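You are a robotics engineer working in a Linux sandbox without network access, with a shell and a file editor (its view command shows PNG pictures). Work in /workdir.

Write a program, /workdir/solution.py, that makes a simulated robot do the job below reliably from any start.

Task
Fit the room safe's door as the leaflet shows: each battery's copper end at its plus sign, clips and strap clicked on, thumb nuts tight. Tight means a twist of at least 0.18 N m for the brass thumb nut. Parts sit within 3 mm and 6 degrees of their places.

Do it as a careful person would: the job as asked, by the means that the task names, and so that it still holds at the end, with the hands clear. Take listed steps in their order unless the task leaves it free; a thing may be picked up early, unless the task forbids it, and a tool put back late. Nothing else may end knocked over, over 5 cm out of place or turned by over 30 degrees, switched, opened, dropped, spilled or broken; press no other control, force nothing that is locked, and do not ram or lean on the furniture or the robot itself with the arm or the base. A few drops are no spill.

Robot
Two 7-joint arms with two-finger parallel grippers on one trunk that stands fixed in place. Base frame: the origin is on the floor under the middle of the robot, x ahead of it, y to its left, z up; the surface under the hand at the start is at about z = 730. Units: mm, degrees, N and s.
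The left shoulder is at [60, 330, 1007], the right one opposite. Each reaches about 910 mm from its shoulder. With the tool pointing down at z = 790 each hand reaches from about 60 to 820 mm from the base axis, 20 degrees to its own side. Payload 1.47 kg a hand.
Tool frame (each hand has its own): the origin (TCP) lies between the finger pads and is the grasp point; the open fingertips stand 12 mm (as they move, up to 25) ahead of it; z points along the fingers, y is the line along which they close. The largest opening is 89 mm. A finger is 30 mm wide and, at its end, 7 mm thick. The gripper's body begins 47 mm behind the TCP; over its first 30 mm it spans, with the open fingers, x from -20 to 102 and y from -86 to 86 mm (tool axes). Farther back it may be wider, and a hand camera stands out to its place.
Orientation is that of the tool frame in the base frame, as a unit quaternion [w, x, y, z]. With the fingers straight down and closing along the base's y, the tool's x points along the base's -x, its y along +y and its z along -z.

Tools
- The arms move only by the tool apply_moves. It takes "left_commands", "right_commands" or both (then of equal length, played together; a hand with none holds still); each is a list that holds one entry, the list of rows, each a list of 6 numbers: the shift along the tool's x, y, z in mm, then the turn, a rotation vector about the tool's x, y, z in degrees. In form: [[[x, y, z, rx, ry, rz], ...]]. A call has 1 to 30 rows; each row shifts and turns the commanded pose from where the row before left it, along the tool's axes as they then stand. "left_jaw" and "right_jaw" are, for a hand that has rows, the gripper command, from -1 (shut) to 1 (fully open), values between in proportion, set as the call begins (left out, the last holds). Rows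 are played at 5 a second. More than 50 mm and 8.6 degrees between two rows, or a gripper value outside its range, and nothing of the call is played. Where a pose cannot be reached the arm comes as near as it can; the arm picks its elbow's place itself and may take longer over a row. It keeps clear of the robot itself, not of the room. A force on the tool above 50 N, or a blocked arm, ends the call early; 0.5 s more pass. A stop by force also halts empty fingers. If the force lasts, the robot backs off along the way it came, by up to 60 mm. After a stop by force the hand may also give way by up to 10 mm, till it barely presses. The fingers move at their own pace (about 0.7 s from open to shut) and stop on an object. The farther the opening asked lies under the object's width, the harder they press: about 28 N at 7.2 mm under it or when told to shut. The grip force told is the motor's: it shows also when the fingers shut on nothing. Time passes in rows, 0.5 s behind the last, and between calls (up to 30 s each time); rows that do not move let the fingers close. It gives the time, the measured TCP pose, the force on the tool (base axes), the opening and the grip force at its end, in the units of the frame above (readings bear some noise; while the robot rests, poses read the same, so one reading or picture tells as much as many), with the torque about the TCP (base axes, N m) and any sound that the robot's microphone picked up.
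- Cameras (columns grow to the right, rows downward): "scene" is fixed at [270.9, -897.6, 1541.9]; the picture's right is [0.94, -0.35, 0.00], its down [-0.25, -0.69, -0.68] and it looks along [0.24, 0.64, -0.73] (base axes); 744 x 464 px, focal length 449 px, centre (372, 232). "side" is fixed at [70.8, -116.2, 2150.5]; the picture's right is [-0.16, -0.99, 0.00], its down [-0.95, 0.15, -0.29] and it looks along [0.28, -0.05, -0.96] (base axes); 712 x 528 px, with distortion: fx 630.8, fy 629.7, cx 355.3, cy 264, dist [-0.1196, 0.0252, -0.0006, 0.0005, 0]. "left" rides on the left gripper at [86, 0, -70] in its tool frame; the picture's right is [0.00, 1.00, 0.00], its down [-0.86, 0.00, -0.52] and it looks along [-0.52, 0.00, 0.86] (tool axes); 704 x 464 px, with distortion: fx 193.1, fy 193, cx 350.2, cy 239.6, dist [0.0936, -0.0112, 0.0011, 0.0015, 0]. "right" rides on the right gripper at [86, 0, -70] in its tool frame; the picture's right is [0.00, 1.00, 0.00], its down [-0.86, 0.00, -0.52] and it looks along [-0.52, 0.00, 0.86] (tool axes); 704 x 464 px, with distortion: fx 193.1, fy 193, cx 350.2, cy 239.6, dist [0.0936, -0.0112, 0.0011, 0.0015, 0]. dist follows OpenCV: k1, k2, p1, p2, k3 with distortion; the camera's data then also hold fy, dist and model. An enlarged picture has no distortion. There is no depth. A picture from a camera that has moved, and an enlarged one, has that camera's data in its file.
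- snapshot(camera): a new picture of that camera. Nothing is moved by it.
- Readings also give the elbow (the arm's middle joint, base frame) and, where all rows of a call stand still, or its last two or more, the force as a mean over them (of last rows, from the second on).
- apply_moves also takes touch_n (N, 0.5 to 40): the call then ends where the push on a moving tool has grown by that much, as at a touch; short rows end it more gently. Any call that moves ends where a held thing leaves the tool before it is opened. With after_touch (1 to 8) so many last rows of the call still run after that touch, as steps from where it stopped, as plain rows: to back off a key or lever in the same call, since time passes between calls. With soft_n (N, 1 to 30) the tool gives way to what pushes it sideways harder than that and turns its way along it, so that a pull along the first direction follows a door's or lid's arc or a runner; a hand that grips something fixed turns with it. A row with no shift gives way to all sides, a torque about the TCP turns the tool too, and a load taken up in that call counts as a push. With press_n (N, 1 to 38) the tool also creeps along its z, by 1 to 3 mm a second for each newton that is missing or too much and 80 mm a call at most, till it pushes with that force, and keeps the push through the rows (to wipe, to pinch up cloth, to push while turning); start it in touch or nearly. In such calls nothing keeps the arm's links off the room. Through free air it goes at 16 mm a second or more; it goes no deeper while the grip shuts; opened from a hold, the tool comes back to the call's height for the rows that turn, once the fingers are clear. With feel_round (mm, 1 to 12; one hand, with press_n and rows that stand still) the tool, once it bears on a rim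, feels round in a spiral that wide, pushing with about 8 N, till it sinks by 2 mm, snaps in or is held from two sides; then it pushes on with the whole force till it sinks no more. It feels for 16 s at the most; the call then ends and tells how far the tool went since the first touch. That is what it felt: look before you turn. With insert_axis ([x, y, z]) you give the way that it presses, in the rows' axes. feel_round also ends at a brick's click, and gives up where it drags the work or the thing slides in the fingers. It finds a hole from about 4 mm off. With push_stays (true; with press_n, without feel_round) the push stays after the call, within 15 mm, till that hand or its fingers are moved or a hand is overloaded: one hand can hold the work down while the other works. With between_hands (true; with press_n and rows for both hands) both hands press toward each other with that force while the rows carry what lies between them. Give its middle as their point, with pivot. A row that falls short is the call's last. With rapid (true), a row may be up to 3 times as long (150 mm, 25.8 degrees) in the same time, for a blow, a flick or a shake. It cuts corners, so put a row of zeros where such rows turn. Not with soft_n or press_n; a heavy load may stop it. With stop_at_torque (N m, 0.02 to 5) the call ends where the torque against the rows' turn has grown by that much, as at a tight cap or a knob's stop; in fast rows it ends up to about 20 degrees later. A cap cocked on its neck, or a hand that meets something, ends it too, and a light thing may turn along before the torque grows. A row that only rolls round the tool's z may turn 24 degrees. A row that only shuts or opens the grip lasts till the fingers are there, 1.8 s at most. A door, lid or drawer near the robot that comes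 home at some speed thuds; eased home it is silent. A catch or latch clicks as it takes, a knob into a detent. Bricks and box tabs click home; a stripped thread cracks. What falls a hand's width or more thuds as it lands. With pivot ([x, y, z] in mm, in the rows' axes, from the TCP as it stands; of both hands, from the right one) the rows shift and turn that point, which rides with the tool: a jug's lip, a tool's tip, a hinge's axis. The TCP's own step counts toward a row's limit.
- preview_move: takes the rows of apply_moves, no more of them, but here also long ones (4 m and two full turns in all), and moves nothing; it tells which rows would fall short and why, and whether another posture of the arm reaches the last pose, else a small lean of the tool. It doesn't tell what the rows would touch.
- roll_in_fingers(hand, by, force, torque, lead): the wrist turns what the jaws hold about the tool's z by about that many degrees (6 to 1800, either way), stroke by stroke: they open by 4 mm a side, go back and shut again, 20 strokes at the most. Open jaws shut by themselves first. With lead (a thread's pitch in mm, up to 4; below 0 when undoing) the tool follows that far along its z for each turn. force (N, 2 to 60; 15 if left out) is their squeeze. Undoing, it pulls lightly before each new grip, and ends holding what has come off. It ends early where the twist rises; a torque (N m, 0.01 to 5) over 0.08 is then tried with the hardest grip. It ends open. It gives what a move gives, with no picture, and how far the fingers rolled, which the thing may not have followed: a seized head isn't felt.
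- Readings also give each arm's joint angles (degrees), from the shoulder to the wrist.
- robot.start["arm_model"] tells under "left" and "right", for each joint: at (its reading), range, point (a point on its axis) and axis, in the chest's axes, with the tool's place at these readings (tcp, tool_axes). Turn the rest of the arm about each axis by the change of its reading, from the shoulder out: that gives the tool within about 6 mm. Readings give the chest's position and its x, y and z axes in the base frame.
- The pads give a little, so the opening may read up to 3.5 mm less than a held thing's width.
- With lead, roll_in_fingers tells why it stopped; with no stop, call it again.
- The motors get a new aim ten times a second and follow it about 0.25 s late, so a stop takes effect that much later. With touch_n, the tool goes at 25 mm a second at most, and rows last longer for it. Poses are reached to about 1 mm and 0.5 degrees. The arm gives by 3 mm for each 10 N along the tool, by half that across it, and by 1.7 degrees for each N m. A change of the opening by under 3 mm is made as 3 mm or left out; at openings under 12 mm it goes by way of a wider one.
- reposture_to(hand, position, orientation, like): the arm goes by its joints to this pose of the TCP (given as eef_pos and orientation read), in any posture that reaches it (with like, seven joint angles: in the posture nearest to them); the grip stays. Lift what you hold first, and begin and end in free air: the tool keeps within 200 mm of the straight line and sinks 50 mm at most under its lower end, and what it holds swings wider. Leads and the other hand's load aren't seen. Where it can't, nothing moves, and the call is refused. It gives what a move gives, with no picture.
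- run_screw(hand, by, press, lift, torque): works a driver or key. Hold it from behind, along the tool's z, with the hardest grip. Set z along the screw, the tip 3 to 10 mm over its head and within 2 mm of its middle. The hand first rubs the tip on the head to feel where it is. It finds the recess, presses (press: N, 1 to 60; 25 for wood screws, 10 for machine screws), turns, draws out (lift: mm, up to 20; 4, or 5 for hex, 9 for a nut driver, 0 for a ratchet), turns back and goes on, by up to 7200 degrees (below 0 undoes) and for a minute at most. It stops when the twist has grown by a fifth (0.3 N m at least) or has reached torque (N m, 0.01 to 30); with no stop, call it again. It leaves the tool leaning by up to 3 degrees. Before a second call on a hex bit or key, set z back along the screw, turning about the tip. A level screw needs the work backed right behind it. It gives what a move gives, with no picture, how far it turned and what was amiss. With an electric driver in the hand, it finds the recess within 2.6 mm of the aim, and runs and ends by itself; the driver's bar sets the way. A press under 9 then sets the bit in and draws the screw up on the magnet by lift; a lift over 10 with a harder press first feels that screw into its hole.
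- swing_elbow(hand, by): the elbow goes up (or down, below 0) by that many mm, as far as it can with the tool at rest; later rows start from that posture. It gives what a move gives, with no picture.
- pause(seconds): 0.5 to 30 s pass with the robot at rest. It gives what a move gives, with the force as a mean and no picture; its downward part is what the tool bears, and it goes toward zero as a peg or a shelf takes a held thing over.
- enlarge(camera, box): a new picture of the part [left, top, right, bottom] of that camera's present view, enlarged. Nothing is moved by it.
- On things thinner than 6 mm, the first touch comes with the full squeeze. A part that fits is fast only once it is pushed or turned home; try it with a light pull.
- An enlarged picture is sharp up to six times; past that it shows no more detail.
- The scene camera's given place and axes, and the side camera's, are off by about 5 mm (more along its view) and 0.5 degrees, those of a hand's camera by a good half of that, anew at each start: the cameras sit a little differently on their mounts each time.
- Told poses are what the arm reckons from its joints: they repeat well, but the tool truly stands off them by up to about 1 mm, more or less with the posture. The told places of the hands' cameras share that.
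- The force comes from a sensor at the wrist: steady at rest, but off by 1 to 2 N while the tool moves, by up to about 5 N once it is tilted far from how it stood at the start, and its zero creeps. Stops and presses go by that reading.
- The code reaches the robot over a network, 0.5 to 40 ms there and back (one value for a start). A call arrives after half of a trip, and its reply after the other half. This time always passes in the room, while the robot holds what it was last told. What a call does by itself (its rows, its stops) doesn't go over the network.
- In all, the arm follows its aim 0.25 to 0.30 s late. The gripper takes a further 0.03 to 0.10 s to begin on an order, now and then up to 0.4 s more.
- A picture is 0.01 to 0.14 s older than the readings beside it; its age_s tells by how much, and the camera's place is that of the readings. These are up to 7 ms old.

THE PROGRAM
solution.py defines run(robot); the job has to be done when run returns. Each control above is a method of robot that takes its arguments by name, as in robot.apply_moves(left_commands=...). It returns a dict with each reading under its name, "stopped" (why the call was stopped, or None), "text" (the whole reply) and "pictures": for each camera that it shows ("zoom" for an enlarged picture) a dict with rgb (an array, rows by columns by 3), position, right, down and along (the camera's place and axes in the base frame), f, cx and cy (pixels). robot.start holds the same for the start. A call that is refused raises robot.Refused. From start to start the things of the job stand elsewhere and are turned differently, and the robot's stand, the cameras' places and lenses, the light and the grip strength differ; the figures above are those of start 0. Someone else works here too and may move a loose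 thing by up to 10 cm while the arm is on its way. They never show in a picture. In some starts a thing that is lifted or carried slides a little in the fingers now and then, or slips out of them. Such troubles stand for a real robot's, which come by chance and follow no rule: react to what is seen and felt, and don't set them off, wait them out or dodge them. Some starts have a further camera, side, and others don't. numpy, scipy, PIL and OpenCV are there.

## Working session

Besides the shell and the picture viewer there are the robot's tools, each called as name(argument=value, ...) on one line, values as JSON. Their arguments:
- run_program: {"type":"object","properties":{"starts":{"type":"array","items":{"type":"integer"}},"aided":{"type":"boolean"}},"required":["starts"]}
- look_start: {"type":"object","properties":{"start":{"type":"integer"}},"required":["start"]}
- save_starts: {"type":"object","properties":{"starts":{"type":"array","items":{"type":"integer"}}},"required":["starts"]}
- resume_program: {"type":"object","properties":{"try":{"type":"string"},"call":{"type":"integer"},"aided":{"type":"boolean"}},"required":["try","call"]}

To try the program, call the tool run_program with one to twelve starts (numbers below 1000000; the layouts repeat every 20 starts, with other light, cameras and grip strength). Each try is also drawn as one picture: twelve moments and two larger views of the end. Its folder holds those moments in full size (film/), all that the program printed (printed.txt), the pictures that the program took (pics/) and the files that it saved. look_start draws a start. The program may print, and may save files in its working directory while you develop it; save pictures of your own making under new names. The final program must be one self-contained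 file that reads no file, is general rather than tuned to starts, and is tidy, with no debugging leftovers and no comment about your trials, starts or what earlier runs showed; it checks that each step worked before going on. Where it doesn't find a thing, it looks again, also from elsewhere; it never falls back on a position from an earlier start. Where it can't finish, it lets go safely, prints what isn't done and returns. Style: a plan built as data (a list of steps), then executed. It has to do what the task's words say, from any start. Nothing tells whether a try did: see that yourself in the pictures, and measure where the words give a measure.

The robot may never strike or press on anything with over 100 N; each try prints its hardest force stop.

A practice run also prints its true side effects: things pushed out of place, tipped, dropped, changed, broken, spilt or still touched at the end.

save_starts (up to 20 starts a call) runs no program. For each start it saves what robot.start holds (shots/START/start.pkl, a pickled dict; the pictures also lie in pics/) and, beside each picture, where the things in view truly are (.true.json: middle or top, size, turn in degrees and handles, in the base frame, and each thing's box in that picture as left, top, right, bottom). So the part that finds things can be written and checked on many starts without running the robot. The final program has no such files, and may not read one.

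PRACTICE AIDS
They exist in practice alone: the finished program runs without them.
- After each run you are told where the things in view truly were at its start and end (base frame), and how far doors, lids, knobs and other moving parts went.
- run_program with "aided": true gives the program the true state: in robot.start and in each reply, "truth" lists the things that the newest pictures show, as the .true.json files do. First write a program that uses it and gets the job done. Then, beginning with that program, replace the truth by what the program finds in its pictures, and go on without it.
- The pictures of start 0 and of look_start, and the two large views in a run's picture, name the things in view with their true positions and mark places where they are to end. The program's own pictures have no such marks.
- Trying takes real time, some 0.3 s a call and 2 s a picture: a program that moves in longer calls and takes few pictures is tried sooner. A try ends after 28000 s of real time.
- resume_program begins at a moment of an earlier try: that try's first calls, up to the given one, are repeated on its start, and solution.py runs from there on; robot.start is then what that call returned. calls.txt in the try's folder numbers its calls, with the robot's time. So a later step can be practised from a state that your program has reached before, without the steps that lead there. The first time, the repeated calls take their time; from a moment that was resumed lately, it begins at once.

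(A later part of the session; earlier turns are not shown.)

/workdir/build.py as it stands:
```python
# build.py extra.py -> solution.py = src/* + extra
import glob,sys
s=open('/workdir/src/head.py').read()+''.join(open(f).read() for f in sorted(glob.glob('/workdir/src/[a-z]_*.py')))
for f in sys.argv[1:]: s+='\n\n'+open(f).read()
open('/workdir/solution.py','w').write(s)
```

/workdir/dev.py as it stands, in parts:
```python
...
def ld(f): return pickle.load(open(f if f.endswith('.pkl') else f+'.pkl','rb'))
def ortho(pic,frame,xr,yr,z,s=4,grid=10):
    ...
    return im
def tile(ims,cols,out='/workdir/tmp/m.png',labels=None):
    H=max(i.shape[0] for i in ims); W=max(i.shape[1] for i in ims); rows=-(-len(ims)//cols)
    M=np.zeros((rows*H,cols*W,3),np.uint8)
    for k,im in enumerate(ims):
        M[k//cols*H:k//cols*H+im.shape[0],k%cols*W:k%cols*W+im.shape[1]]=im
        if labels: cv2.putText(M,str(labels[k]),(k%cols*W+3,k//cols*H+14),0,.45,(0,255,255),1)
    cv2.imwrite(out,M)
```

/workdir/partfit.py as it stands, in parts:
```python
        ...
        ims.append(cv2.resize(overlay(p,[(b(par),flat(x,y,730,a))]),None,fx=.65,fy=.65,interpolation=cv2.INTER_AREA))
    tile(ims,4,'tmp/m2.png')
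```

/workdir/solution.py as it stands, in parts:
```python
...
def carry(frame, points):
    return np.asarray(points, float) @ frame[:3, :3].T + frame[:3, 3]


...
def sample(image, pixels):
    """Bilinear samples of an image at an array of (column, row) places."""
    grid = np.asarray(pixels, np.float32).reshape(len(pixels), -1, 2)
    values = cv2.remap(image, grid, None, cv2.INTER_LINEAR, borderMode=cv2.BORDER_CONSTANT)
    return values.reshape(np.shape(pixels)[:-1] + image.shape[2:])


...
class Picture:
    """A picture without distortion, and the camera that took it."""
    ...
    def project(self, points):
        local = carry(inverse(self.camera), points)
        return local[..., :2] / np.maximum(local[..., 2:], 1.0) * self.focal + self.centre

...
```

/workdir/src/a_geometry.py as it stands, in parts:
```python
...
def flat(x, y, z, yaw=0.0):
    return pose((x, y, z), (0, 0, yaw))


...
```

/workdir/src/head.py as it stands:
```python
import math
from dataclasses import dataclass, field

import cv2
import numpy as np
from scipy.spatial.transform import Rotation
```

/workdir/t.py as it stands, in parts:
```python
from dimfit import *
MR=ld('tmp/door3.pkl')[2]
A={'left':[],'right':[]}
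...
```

run_program(starts=[0,5,7,11,13,14,15,17])

```text
start 0: the program ran to its end; ended at 24 s after 25 calls; force stops 0; side effects: none; picture: runs/008_start0/film.png
truly, at the start (base frame, mm): safe door middle [603.0, -200.0, 750.0], turned 95.0 degrees; locking bar middle [407.0, -270.0, 745.0], turned -63.0 degrees; locking bar middle [434.0, -426.0, 745.0], turned 65.0 degrees; yoke middle [809.0, -483.0, 738.0], turned -15.0 degrees; large gear middle [415.0, 87.0, 738.0], turned -26.0 degrees; small gear middle [510.0, 1.0, 738.0], turned 5.0 degrees; worm motor middle [435.0, 175.0, 740.0], turned -50.0 degrees; circuit board middle [524.0, 225.0, 739.0], turned 68.0 degrees; key barrel middle [452.0, -67.0, 743.0], turned 34.0 degrees; double-a battery middle [604.0, 15.0, 743.0], turned -87.0 degrees; double-a battery middle [637.0, 17.0, 743.0], turned -87.0 degrees; double-a battery middle [508.0, 101.0, 737.0], turned -3.0 degrees; double-a battery middle [745.0, 127.0, 737.0], turned -19.0 degrees; gear bridge middle [587.0, -561.0, 738.0], turned 67.0 degrees; guide clip middle [436.0, -540.0, 737.0], turned 1.0 degrees; guide clip middle [523.0, -659.0, 737.0], turned -106.0 degrees
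truly, at the end (base frame, mm): safe door middle [603.0, -200.0, 750.0], turned 95.0 degrees; locking bar middle [407.0, -270.0, 745.0], turned -63.0 degrees; locking bar middle [434.0, -426.0, 745.0], turned 65.0 degrees; yoke middle [809.0, -483.0, 738.0], turned -15.0 degrees; large gear middle [415.0, 87.0, 738.0], turned -26.0 degrees; small gear middle [510.0, 1.0, 738.0], turned 5.0 degrees; worm motor middle [435.0, 175.0, 740.0], turned -50.0 degrees; circuit board middle [524.0, 225.0, 739.0], turned 68.0 degrees; key barrel middle [452.0, -67.0, 743.0], turned 34.0 degrees; double-a battery middle [604.0, 15.0, 743.0], turned -87.0 degrees; double-a battery middle [637.0, 17.0, 743.0], turned -87.0 degrees; double-a battery middle [508.0, 101.0, 737.0], turned -3.0 degrees; double-a battery middle [745.0, 127.0, 737.0], turned -19.0 degrees; gear bridge middle [587.0, -561.0, 738.0], turned 67.0 degrees; guide clip middle [436.0, -540.0, 737.0], turned 1.0 degrees; guide clip middle [523.0, -659.0, 737.0], turned -106.0 degrees

start 5: the program ran to its end; ended at 23 s after 25 calls; force stops 0; side effects: none; picture: runs/008_start5/film.png
truly, at the start (base frame, mm): safe door middle [443.0, -283.0, 750.0], turned 106.0 degrees; locking bar middle [701.0, -540.0, 745.0], turned -20.0 degrees; locking bar middle [373.0, -558.0, 745.0], turned 73.0 degrees; yoke middle [473.0, -606.0, 738.0], turned 39.0 degrees; large gear middle [630.0, -257.0, 738.0], turned 1.0 degrees; small gear middle [735.0, 1.0, 738.0], turned -24.0 degrees; worm motor middle [397.0, 201.0, 740.0], turned -15.0 degrees; circuit board middle [546.0, 163.0, 739.0], turned -91.0 degrees; key barrel middle [421.0, -9.0, 743.0], turned 89.0 degrees; double-a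 battery middle [466.0, -75.0, 737.0], turned -180.0 degrees; double-a battery middle [504.0, 11.0, 743.0], turned -98.0 degrees; double-a battery middle [623.0, -117.0, 737.0], turned 13.0 degrees; double-a battery middle [633.0, 0.0, 737.0], turned -105.0 degrees; gear bridge middle [560.0, -578.0, 738.0], turned -1.0 degrees; guide clip middle [352.0, -652.0, 737.0], turned -149.0 degrees; guide clip middle [438.0, -707.0, 737.0], turned 136.0 degrees
truly, at the end (base frame, mm): safe door middle [443.0, -283.0, 750.0], turned 106.0 degrees; locking bar middle [701.0, -540.0, 745.0], turned -20.0 degrees; locking bar middle [373.0, -558.0, 745.0], turned 73.0 degrees; yoke middle [473.0, -606.0, 738.0], turned 39.0 degrees; large gear middle [630.0, -257.0, 738.0], turned 1.0 degrees; small gear middle [735.0, 1.0, 738.0], turned -24.0 degrees; worm motor middle [397.0, 201.0, 740.0], turned -15.0 degrees; circuit board middle [546.0, 163.0, 739.0], turned -91.0 degrees; key barrel middle [421.0, -9.0, 743.0], turned 89.0 degrees; double-a battery middle [466.0, -75.0, 737.0], turned -180.0 degrees; double-a battery middle [504.0, 11.0, 743.0], turned -98.0 degrees; double-a battery middle [623.0, -117.0, 737.0], turned 13.0 degrees; double-a battery middle [633.0, 0.0, 737.0], turned -105.0 degrees; gear bridge middle [560.0, -578.0, 738.0], turned -1.0 degrees; guide clip middle [352.0, -652.0, 737.0], turned -149.0 degrees; guide clip middle [438.0, -707.0, 737.0], turned 136.0 degrees

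start 7: the program ran to its end; ended at 26 s after 25 calls; force stops 0; side effects: none; picture: runs/008_start7/film.png
truly, at the start (base frame, mm): safe door middle [440.0, -299.0, 750.0], turned 89.0 degrees; locking bar middle [363.0, -571.0, 745.0], turned -45.0 degrees; locking bar middle [319.0, -767.0, 745.0], turned -57.0 degrees; yoke middle [272.0, -412.0, 738.0], turned -5.0 degrees; large gear middle [342.0, -62.0, 738.0], turned -39.0 degrees; small gear middle [500.0, 110.0, 738.0], turned 113.0 degrees; worm motor middle [745.0, -15.0, 740.0], turned 50.0 degrees; circuit board middle [395.0, 67.0, 739.0], turned 27.0 degrees; key barrel middle [304.0, -280.0, 743.0], turned -101.0 degrees; double-a battery middle [409.0, -71.0, 737.0], turned 95.0 degrees; double-a battery middle [507.0, -24.0, 743.0], turned -101.0 degrees; double-a battery middle [502.0, -101.0, 737.0], turned -167.0 degrees; double-a battery middle [594.0, -105.0, 737.0], turned -1.0 degrees; gear bridge middle [443.0, -597.0, 738.0], turned 2.0 degrees; guide clip middle [283.0, -575.0, 737.0], turned -144.0 degrees; guide clip middle [545.0, -717.0, 737.0], turned 108.0 degrees
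truly, at the end (base frame, mm): safe door middle [440.0, -299.0, 750.0], turned 89.0 degrees; locking bar middle [363.0, -571.0, 745.0], turned -45.0 degrees; locking bar middle [319.0, -767.0, 745.0], turned -57.0 degrees; yoke middle [272.0, -412.0, 738.0], turned -5.0 degrees; large gear middle [342.0, -62.0, 738.0], turned -39.0 degrees; small gear middle [500.0, 110.0, 738.0], turned 113.0 degrees; worm motor middle [745.0, -15.0, 740.0], turned 50.0 degrees; circuit board middle [395.0, 67.0, 739.0], turned 27.0 degrees; key barrel middle [304.0, -280.0, 743.0], turned -101.0 degrees; double-a battery middle [409.0, -71.0, 737.0], turned 95.0 degrees; double-a battery middle [507.0, -24.0, 743.0], turned -101.0 degrees; double-a battery middle [502.0, -101.0, 737.0], turned -167.0 degrees; double-a battery middle [594.0, -105.0, 737.0], turned -1.0 degrees; gear bridge middle [443.0, -597.0, 738.0], turned 2.0 degrees; guide clip middle [283.0, -575.0, 737.0], turned -144.0 degrees; guide clip middle [545.0, -717.0, 737.0], turned 108.0 degrees

start 11: the program ran to its end; ended at 25 s after 25 calls; force stops 0; side effects: none; picture: runs/008_start11/film.png
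truly, at the start (base frame, mm): safe door middle [353.0, -356.0, 750.0], turned -97.0 degrees; locking bar middle [294.0, -593.0, 745.0], turned 54.0 degrees; locking bar middle [509.0, -481.0, 745.0], turned 105.0 degrees; yoke middle [414.0, -607.0, 738.0], turned 104.0 degrees; large gear middle [334.0, -96.0, 738.0], turned 1.0 degrees; small gear middle [493.0, 111.0, 738.0], turned -82.0 degrees; worm motor middle [582.0, 88.0, 740.0], turned -43.0 degrees; circuit board middle [433.0, -138.0, 739.0], turned 167.0 degrees; key barrel middle [278.0, -80.0, 743.0], turned 131.0 degrees; double-a battery middle [408.0, -43.0, 743.0], turned -87.0 degrees; double-a battery middle [441.0, -42.0, 743.0], turned -87.0 degrees; double-a battery middle [563.0, 8.0, 737.0], turned 127.0 degrees; double-a battery middle [511.0, -141.0, 737.0], turned -2.0 degrees; gear bridge middle [387.0, -744.0, 738.0], turned 119.0 degrees; guide clip middle [247.0, -765.0, 737.0], turned -78.0 degrees; guide clip middle [265.0, -706.0, 737.0], turned 97.0 degrees
truly, at the end (base frame, mm): safe door middle [353.0, -356.0, 750.0], turned -97.0 degrees; locking bar middle [294.0, -593.0, 745.0], turned 54.0 degrees; locking bar middle [509.0, -481.0, 745.0], turned 105.0 degrees; yoke middle [414.0, -607.0, 738.0], turned 104.0 degrees; large gear middle [334.0, -96.0, 738.0], turned 1.0 degrees; small gear middle [493.0, 111.0, 738.0], turned -82.0 degrees; worm motor middle [582.0, 88.0, 740.0], turned -43.0 degrees; circuit board middle [433.0, -138.0, 739.0], turned 167.0 degrees; key barrel middle [278.0, -80.0, 743.0], turned 131.0 degrees; double-a battery middle [408.0, -43.0, 743.0], turned -87.0 degrees; double-a battery middle [441.0, -42.0, 743.0], turned -87.0 degrees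; double-a battery middle [563.0, 8.0, 737.0], turned 127.0 degrees; double-a battery middle [511.0, -141.0, 737.0], turned -2.0 degrees; gear bridge middle [387.0, -744.0, 738.0], turned 119.0 degrees; guide clip middle [247.0, -765.0, 737.0], turned -78.0 degrees; guide clip middle [265.0, -706.0, 737.0], turned 97.0 degrees

start 13: the program ran to its end; ended at 24 s after 25 calls; force stops 0; side effects: none; picture: runs/008_start13/film.png
truly, at the start (base frame, mm): safe door middle [508.0, -244.0, 750.0], turned -170.0 degrees; locking bar middle [365.0, -443.0, 745.0], turned 49.0 degrees; locking bar middle [418.0, -661.0, 745.0], turned 40.0 degrees; yoke middle [599.0, -609.0, 738.0], turned 135.0 degrees; large gear middle [414.0, 59.0, 738.0], turned 102.0 degrees; small gear middle [409.0, 222.0, 738.0], turned 128.0 degrees; worm motor middle [492.0, -43.0, 740.0], turned -103.0 degrees; circuit board middle [476.0, 151.0, 739.0], turned -4.0 degrees; key barrel middle [416.0, 138.0, 743.0], turned -163.0 degrees; double-a battery middle [583.0, -75.0, 737.0], turned 89.0 degrees; double-a battery middle [526.0, 59.0, 743.0], turned -88.0 degrees; double-a battery middle [716.0, 45.0, 737.0], turned -31.0 degrees; double-a battery middle [697.0, 102.0, 737.0], turned 176.0 degrees; gear bridge middle [509.0, -500.0, 738.0], turned 77.0 degrees; guide clip middle [339.0, -644.0, 737.0], turned 157.0 degrees; guide clip middle [360.0, -571.0, 737.0], turned -94.0 degrees
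truly, at the end (base frame, mm): safe door middle [508.0, -244.0, 750.0], turned -170.0 degrees; locking bar middle [365.0, -443.0, 745.0], turned 49.0 degrees; locking bar middle [418.0, -661.0, 745.0], turned 40.0 degrees; yoke middle [599.0, -609.0, 738.0], turned 135.0 degrees; large gear middle [414.0, 59.0, 738.0], turned 102.0 degrees; small gear middle [409.0, 222.0, 738.0], turned 128.0 degrees; worm motor middle [492.0, -43.0, 740.0], turned -103.0 degrees; circuit board middle [476.0, 151.0, 739.0], turned -4.0 degrees; key barrel middle [416.0, 138.0, 743.0], turned -163.0 degrees; double-a battery middle [583.0, -75.0, 737.0], turned 89.0 degrees; double-a battery middle [526.0, 59.0, 743.0], turned -88.0 degrees; double-a battery middle [716.0, 45.0, 737.0], turned -31.0 degrees; double-a battery middle [697.0, 102.0, 737.0], turned 176.0 degrees; gear bridge middle [509.0, -500.0, 738.0], turned 77.0 degrees; guide clip middle [339.0, -644.0, 737.0], turned 157.0 degrees; guide clip middle [360.0, -571.0, 737.0], turned -94.0 degrees

start 14: the program ran to its end; ended at 26 s after 25 calls; force stops 0; side effects: none; picture: runs/008_start14/film.png
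truly, at the start (base frame, mm): safe door middle [464.0, -267.0, 750.0], turned -91.0 degrees; locking bar middle [309.0, -513.0, 745.0], turned -107.0 degrees; locking bar middle [533.0, -698.0, 745.0], turned -30.0 degrees; yoke middle [382.0, -521.0, 738.0], turned 15.0 degrees; large gear middle [313.0, -183.0, 738.0], turned -46.0 degrees; small gear middle [348.0, 185.0, 738.0], turned 86.0 degrees; worm motor middle [347.0, 125.0, 740.0], turned 30.0 degrees; circuit board middle [502.0, 194.0, 739.0], turned -50.0 degrees; key barrel middle [566.0, -64.0, 743.0], turned 178.0 degrees; double-a battery middle [385.0, 19.0, 743.0], turned -92.0 degrees; double-a battery middle [437.0, -65.0, 737.0], turned -158.0 degrees; double-a battery middle [492.0, 69.0, 737.0], turned 0.0 degrees; double-a battery middle [624.0, 20.0, 737.0], turned 118.0 degrees; gear bridge middle [492.0, -539.0, 738.0], turned 137.0 degrees; guide clip middle [427.0, -718.0, 737.0], turned -24.0 degrees; guide clip middle [418.0, -658.0, 737.0], turned -10.0 degrees
truly, at the end (base frame, mm): safe door middle [464.0, -267.0, 750.0], turned -91.0 degrees; locking bar middle [309.0, -513.0, 745.0], turned -107.0 degrees; locking bar middle [533.0, -698.0, 745.0], turned -30.0 degrees; yoke middle [382.0, -521.0, 738.0], turned 15.0 degrees; large gear middle [313.0, -183.0, 738.0], turned -46.0 degrees; small gear middle [348.0, 185.0, 738.0], turned 86.0 degrees; worm motor middle [347.0, 125.0, 740.0], turned 30.0 degrees; circuit board middle [502.0, 194.0, 739.0], turned -50.0 degrees; key barrel middle [566.0, -64.0, 743.0], turned 178.0 degrees; double-a battery middle [385.0, 19.0, 743.0], turned -92.0 degrees; double-a battery middle [437.0, -65.0, 737.0], turned -158.0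 degrees; double-a battery middle [492.0, 69.0, 737.0], turned 0.0 degrees; double-a battery middle [624.0, 20.0, 737.0], turned 118.0 degrees; gear bridge middle [492.0, -539.0, 738.0], turned 137.0 degrees; guide clip middle [427.0, -718.0, 737.0], turned -24.0 degrees; guide clip middle [418.0, -658.0, 737.0], turned -10.0 degrees

start 15: the program ran to its end; ended at 25 s after 25 calls; force stops 0; side effects: none; picture: runs/008_start15/film.png
truly, at the start (base frame, mm): safe door middle [450.0, -260.0, 750.0], turned -78.0 degrees; locking bar middle [623.0, -329.0, 745.0], turned 112.0 degrees; locking bar middle [670.0, -603.0, 745.0], turned 100.0 degrees; yoke middle [426.0, -719.0, 738.0], turned 129.0 degrees; large gear middle [494.0, 163.0, 738.0], turned 112.0 degrees; small gear middle [462.0, 74.0, 738.0], turned 145.0 degrees; worm motor middle [382.0, 49.0, 740.0], turned -45.0 degrees; circuit board middle [748.0, 88.0, 739.0], turned 89.0 degrees; key barrel middle [427.0, 175.0, 743.0], turned -18.0 degrees; double-a battery middle [516.0, -61.0, 737.0], turned -9.0 degrees; double-a battery middle [566.0, 56.0, 737.0], turned -1.0 degrees; double-a battery middle [708.0, 1.0, 737.0], turned -33.0 degrees; double-a battery middle [633.0, -130.0, 737.0], turned -8.0 degrees; gear bridge middle [434.0, -534.0, 738.0], turned -84.0 degrees; guide clip middle [361.0, -628.0, 737.0], turned 9.0 degrees; guide clip middle [555.0, -544.0, 737.0], turned 73.0 degrees
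truly, at the end (base frame, mm): safe door middle [450.0, -260.0, 750.0], turned -78.0 degrees; locking bar middle [623.0, -329.0, 745.0], turned 112.0 degrees; locking bar middle [670.0, -603.0, 745.0], turned 100.0 degrees; yoke middle [426.0, -719.0, 738.0], turned 129.0 degrees; large gear middle [494.0, 163.0, 738.0], turned 112.0 degrees; small gear middle [462.0, 74.0, 738.0], turned 145.0 degrees; worm motor middle [382.0, 49.0, 740.0], turned -45.0 degrees; circuit board middle [748.0, 88.0, 739.0], turned 89.0 degrees; key barrel middle [427.0, 175.0, 743.0], turned -18.0 degrees; double-a battery middle [516.0, -61.0, 737.0], turned -9.0 degrees; double-a battery middle [566.0, 56.0, 737.0], turned -1.0 degrees; double-a battery middle [708.0, 1.0, 737.0], turned -33.0 degrees; double-a battery middle [633.0, -130.0, 737.0], turned -8.0 degrees; gear bridge middle [434.0, -534.0, 738.0], turned -84.0 degrees; guide clip middle [361.0, -628.0, 737.0], turned 9.0 degrees; guide clip middle [555.0, -544.0, 737.0], turned 73.0 degrees

start 17: the program ran to its end; ended at 24 s after 25 calls; force stops 0; side effects: none; picture: runs/008_start17/film.png
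truly, at the start (base frame, mm): safe door middle [512.0, -316.0, 750.0], turned 7.0 degrees; locking bar middle [384.0, -526.0, 745.0], turned -124.0 degrees; locking bar middle [464.0, -523.0, 745.0], turned -92.0 degrees; yoke middle [472.0, -679.0, 738.0], turned -179.0 degrees; large gear middle [460.0, 129.0, 738.0], turned -126.0 degrees; small gear middle [417.0, -87.0, 738.0], turned -111.0 degrees; worm motor middle [347.0, 42.0, 740.0], turned -118.0 degrees; circuit board middle [425.0, 43.0, 739.0], turned 71.0 degrees; key barrel middle [607.0, -121.0, 743.0], turned -137.0 degrees; double-a battery middle [547.0, -144.0, 737.0], turned -162.0 degrees; double-a battery middle [496.0, -72.0, 737.0], turned -49.0 degrees; double-a battery middle [582.0, 77.0, 737.0], turned 136.0 degrees; double-a battery middle [710.0, -12.0, 737.0], turned -27.0 degrees; gear bridge middle [531.0, -608.0, 738.0], turned -5.0 degrees; guide clip middle [336.0, -618.0, 737.0], turned 29.0 degrees; guide clip middle [399.0, -715.0, 737.0], turned -121.0 degrees
truly, at the end (base frame, mm): safe door middle [512.0, -316.0, 750.0], turned 7.0 degrees; locking bar middle [384.0, -526.0, 745.0], turned -124.0 degrees; locking bar middle [464.0, -523.0, 745.0], turned -92.0 degrees; yoke middle [472.0, -679.0, 738.0], turned -179.0 degrees; large gear middle [460.0, 129.0, 738.0], turned -126.0 degrees; small gear middle [417.0, -87.0, 738.0], turned -111.0 degrees; worm motor middle [347.0, 42.0, 740.0], turned -118.0 degrees; circuit board middle [425.0, 43.0, 739.0], turned 71.0 degrees; key barrel middle [607.0, -121.0, 743.0], turned -137.0 degrees; double-a battery middle [547.0, -144.0, 737.0], turned -162.0 degrees; double-a battery middle [496.0, -72.0, 737.0],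 turned -49.0 degrees; double-a battery middle [582.0, 77.0, 737.0], turned 136.0 degrees; double-a battery middle [710.0, -12.0, 737.0], turned -27.0 degrees; gear bridge middle [531.0, -608.0, 738.0], turned -5.0 degrees; guide clip middle [336.0, -618.0, 737.0], turned 29.0 degrees; guide clip middle [399.0, -715.0, 737.0], turned -121.0 degrees
```

```bash
ls /workdir/runs
```

```text
002_start0
003_start0
004_start0
005_start0
006_start0
007_start0
008_start0
008_start11
008_start13
008_start14
008_start15
008_start17
008_start5
008_start7
```

```bash
cd /workdir
cat > t2.py <<'EOF'
from dev import *
D=ld('runs/008_start0/data.pkl')
d=D['s-230_570']; print({k:v for k,v in d.items() if k!='rgb'})
MR=ld('tmp/door3.pkl')[2]
p=Picture(d,MR)
# rectify leaflet face
def face(F,p,s=2.):
    us=np.arange(230,-230,-1/s); vs=np.arange(310,-15,-1/s); U,V=np.meshgrid(us,vs)
    P=carry(F,np.dstack([V*.5,U,V*math.sin(math.radians(60))]))
    im=sample(p.rgb,p.project(P))[:,:,::-1].copy()
    for u in range(-220,221,20): cv2.line(im,(int((230-u)*s),im.shape[0]-8),(int((230-u)*s),im.shape[0]),(0,0,255)); cv2.putText(im,str(u),(int((230-u)*s)-10,im.shape[0]-10),0,.3,(0,0,255))
    for v in range(0,301,10): cv2.line(im,(0,int((310-v)*s)),(8,int((310-v)*s)),(0,0,255)); cv2.putText(im,str(v),(10,int((310-v)*s)+3),0,.3,(0,0,255))
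    return im
def hit(p,u,v,z=730):
    r=p.camera[:3,:3]@np.r_[(np.array([u,v])-p.centre)/p.focal,1]; return p.camera[:3,3]+r*(z-p.camera[2,3])/r[2]
cv2.imwrite('tmp/m2.png',cv2.resize(d['rgb'][:,:,::-1],None,fx=1.4,fy=1.4,interpolation=cv2.INTER_CUBIC))
im=ortho(p,np.eye(4),(650,1000),(-480,80),730,s=2,grid=20)
cv2.imwrite('tmp/m.png',im)
EOF
python t2.py
```

```text
{'position': array([ 570.3, -231. , 1189.8]), 'right': array([-0., -1., -0.]), 'down': array([-1.  ,  0.  ,  0.01]), 'along': array([-0.01,  0.  , -1.  ]), 'f': 404.7, 'cx': 353.4, 'cy': 372.2, 'age_s': 0.024, 'tool': array([[   0.86,   -0.  ,    0.51,  532.3 ],
       [  -0.  ,   -1.  ,   -0.  , -230.7 ],
       [   0.51,   -0.  ,   -0.86, 1085.9 ],
       [   0.  ,    0.  ,    0.  ,    1.  ]]), 'hand': 'right', 'width': 88.3, 'joints': [-35.5, -29.4, 42.5, 129.1, 22.0, 43.8, -3.3]}
```

View /workdir/tmp/m.png

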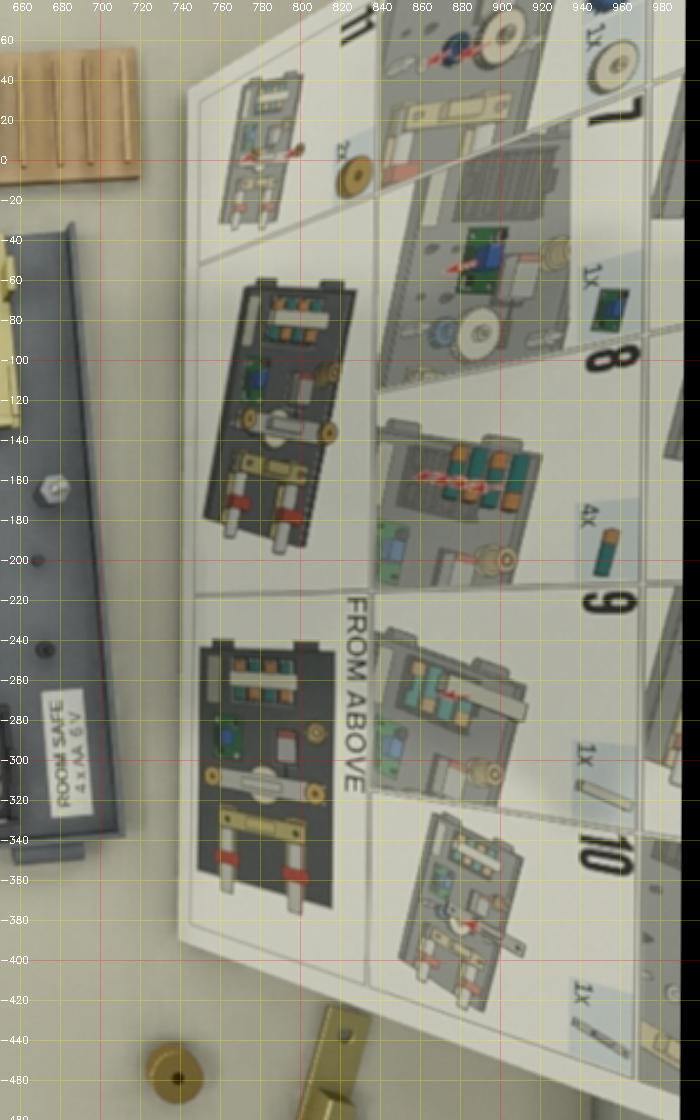

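```bash
cd /workdir && cat >> t2.py <<'EOF'
F=flat(739.5,-177.5,734,-0.6)
tile([face(F,p,1.9),face(F,Picture(D['s-600_570'],MR),1.9)],2)
EOF
python t2.py >/dev/null
```

```text
(no output)
```

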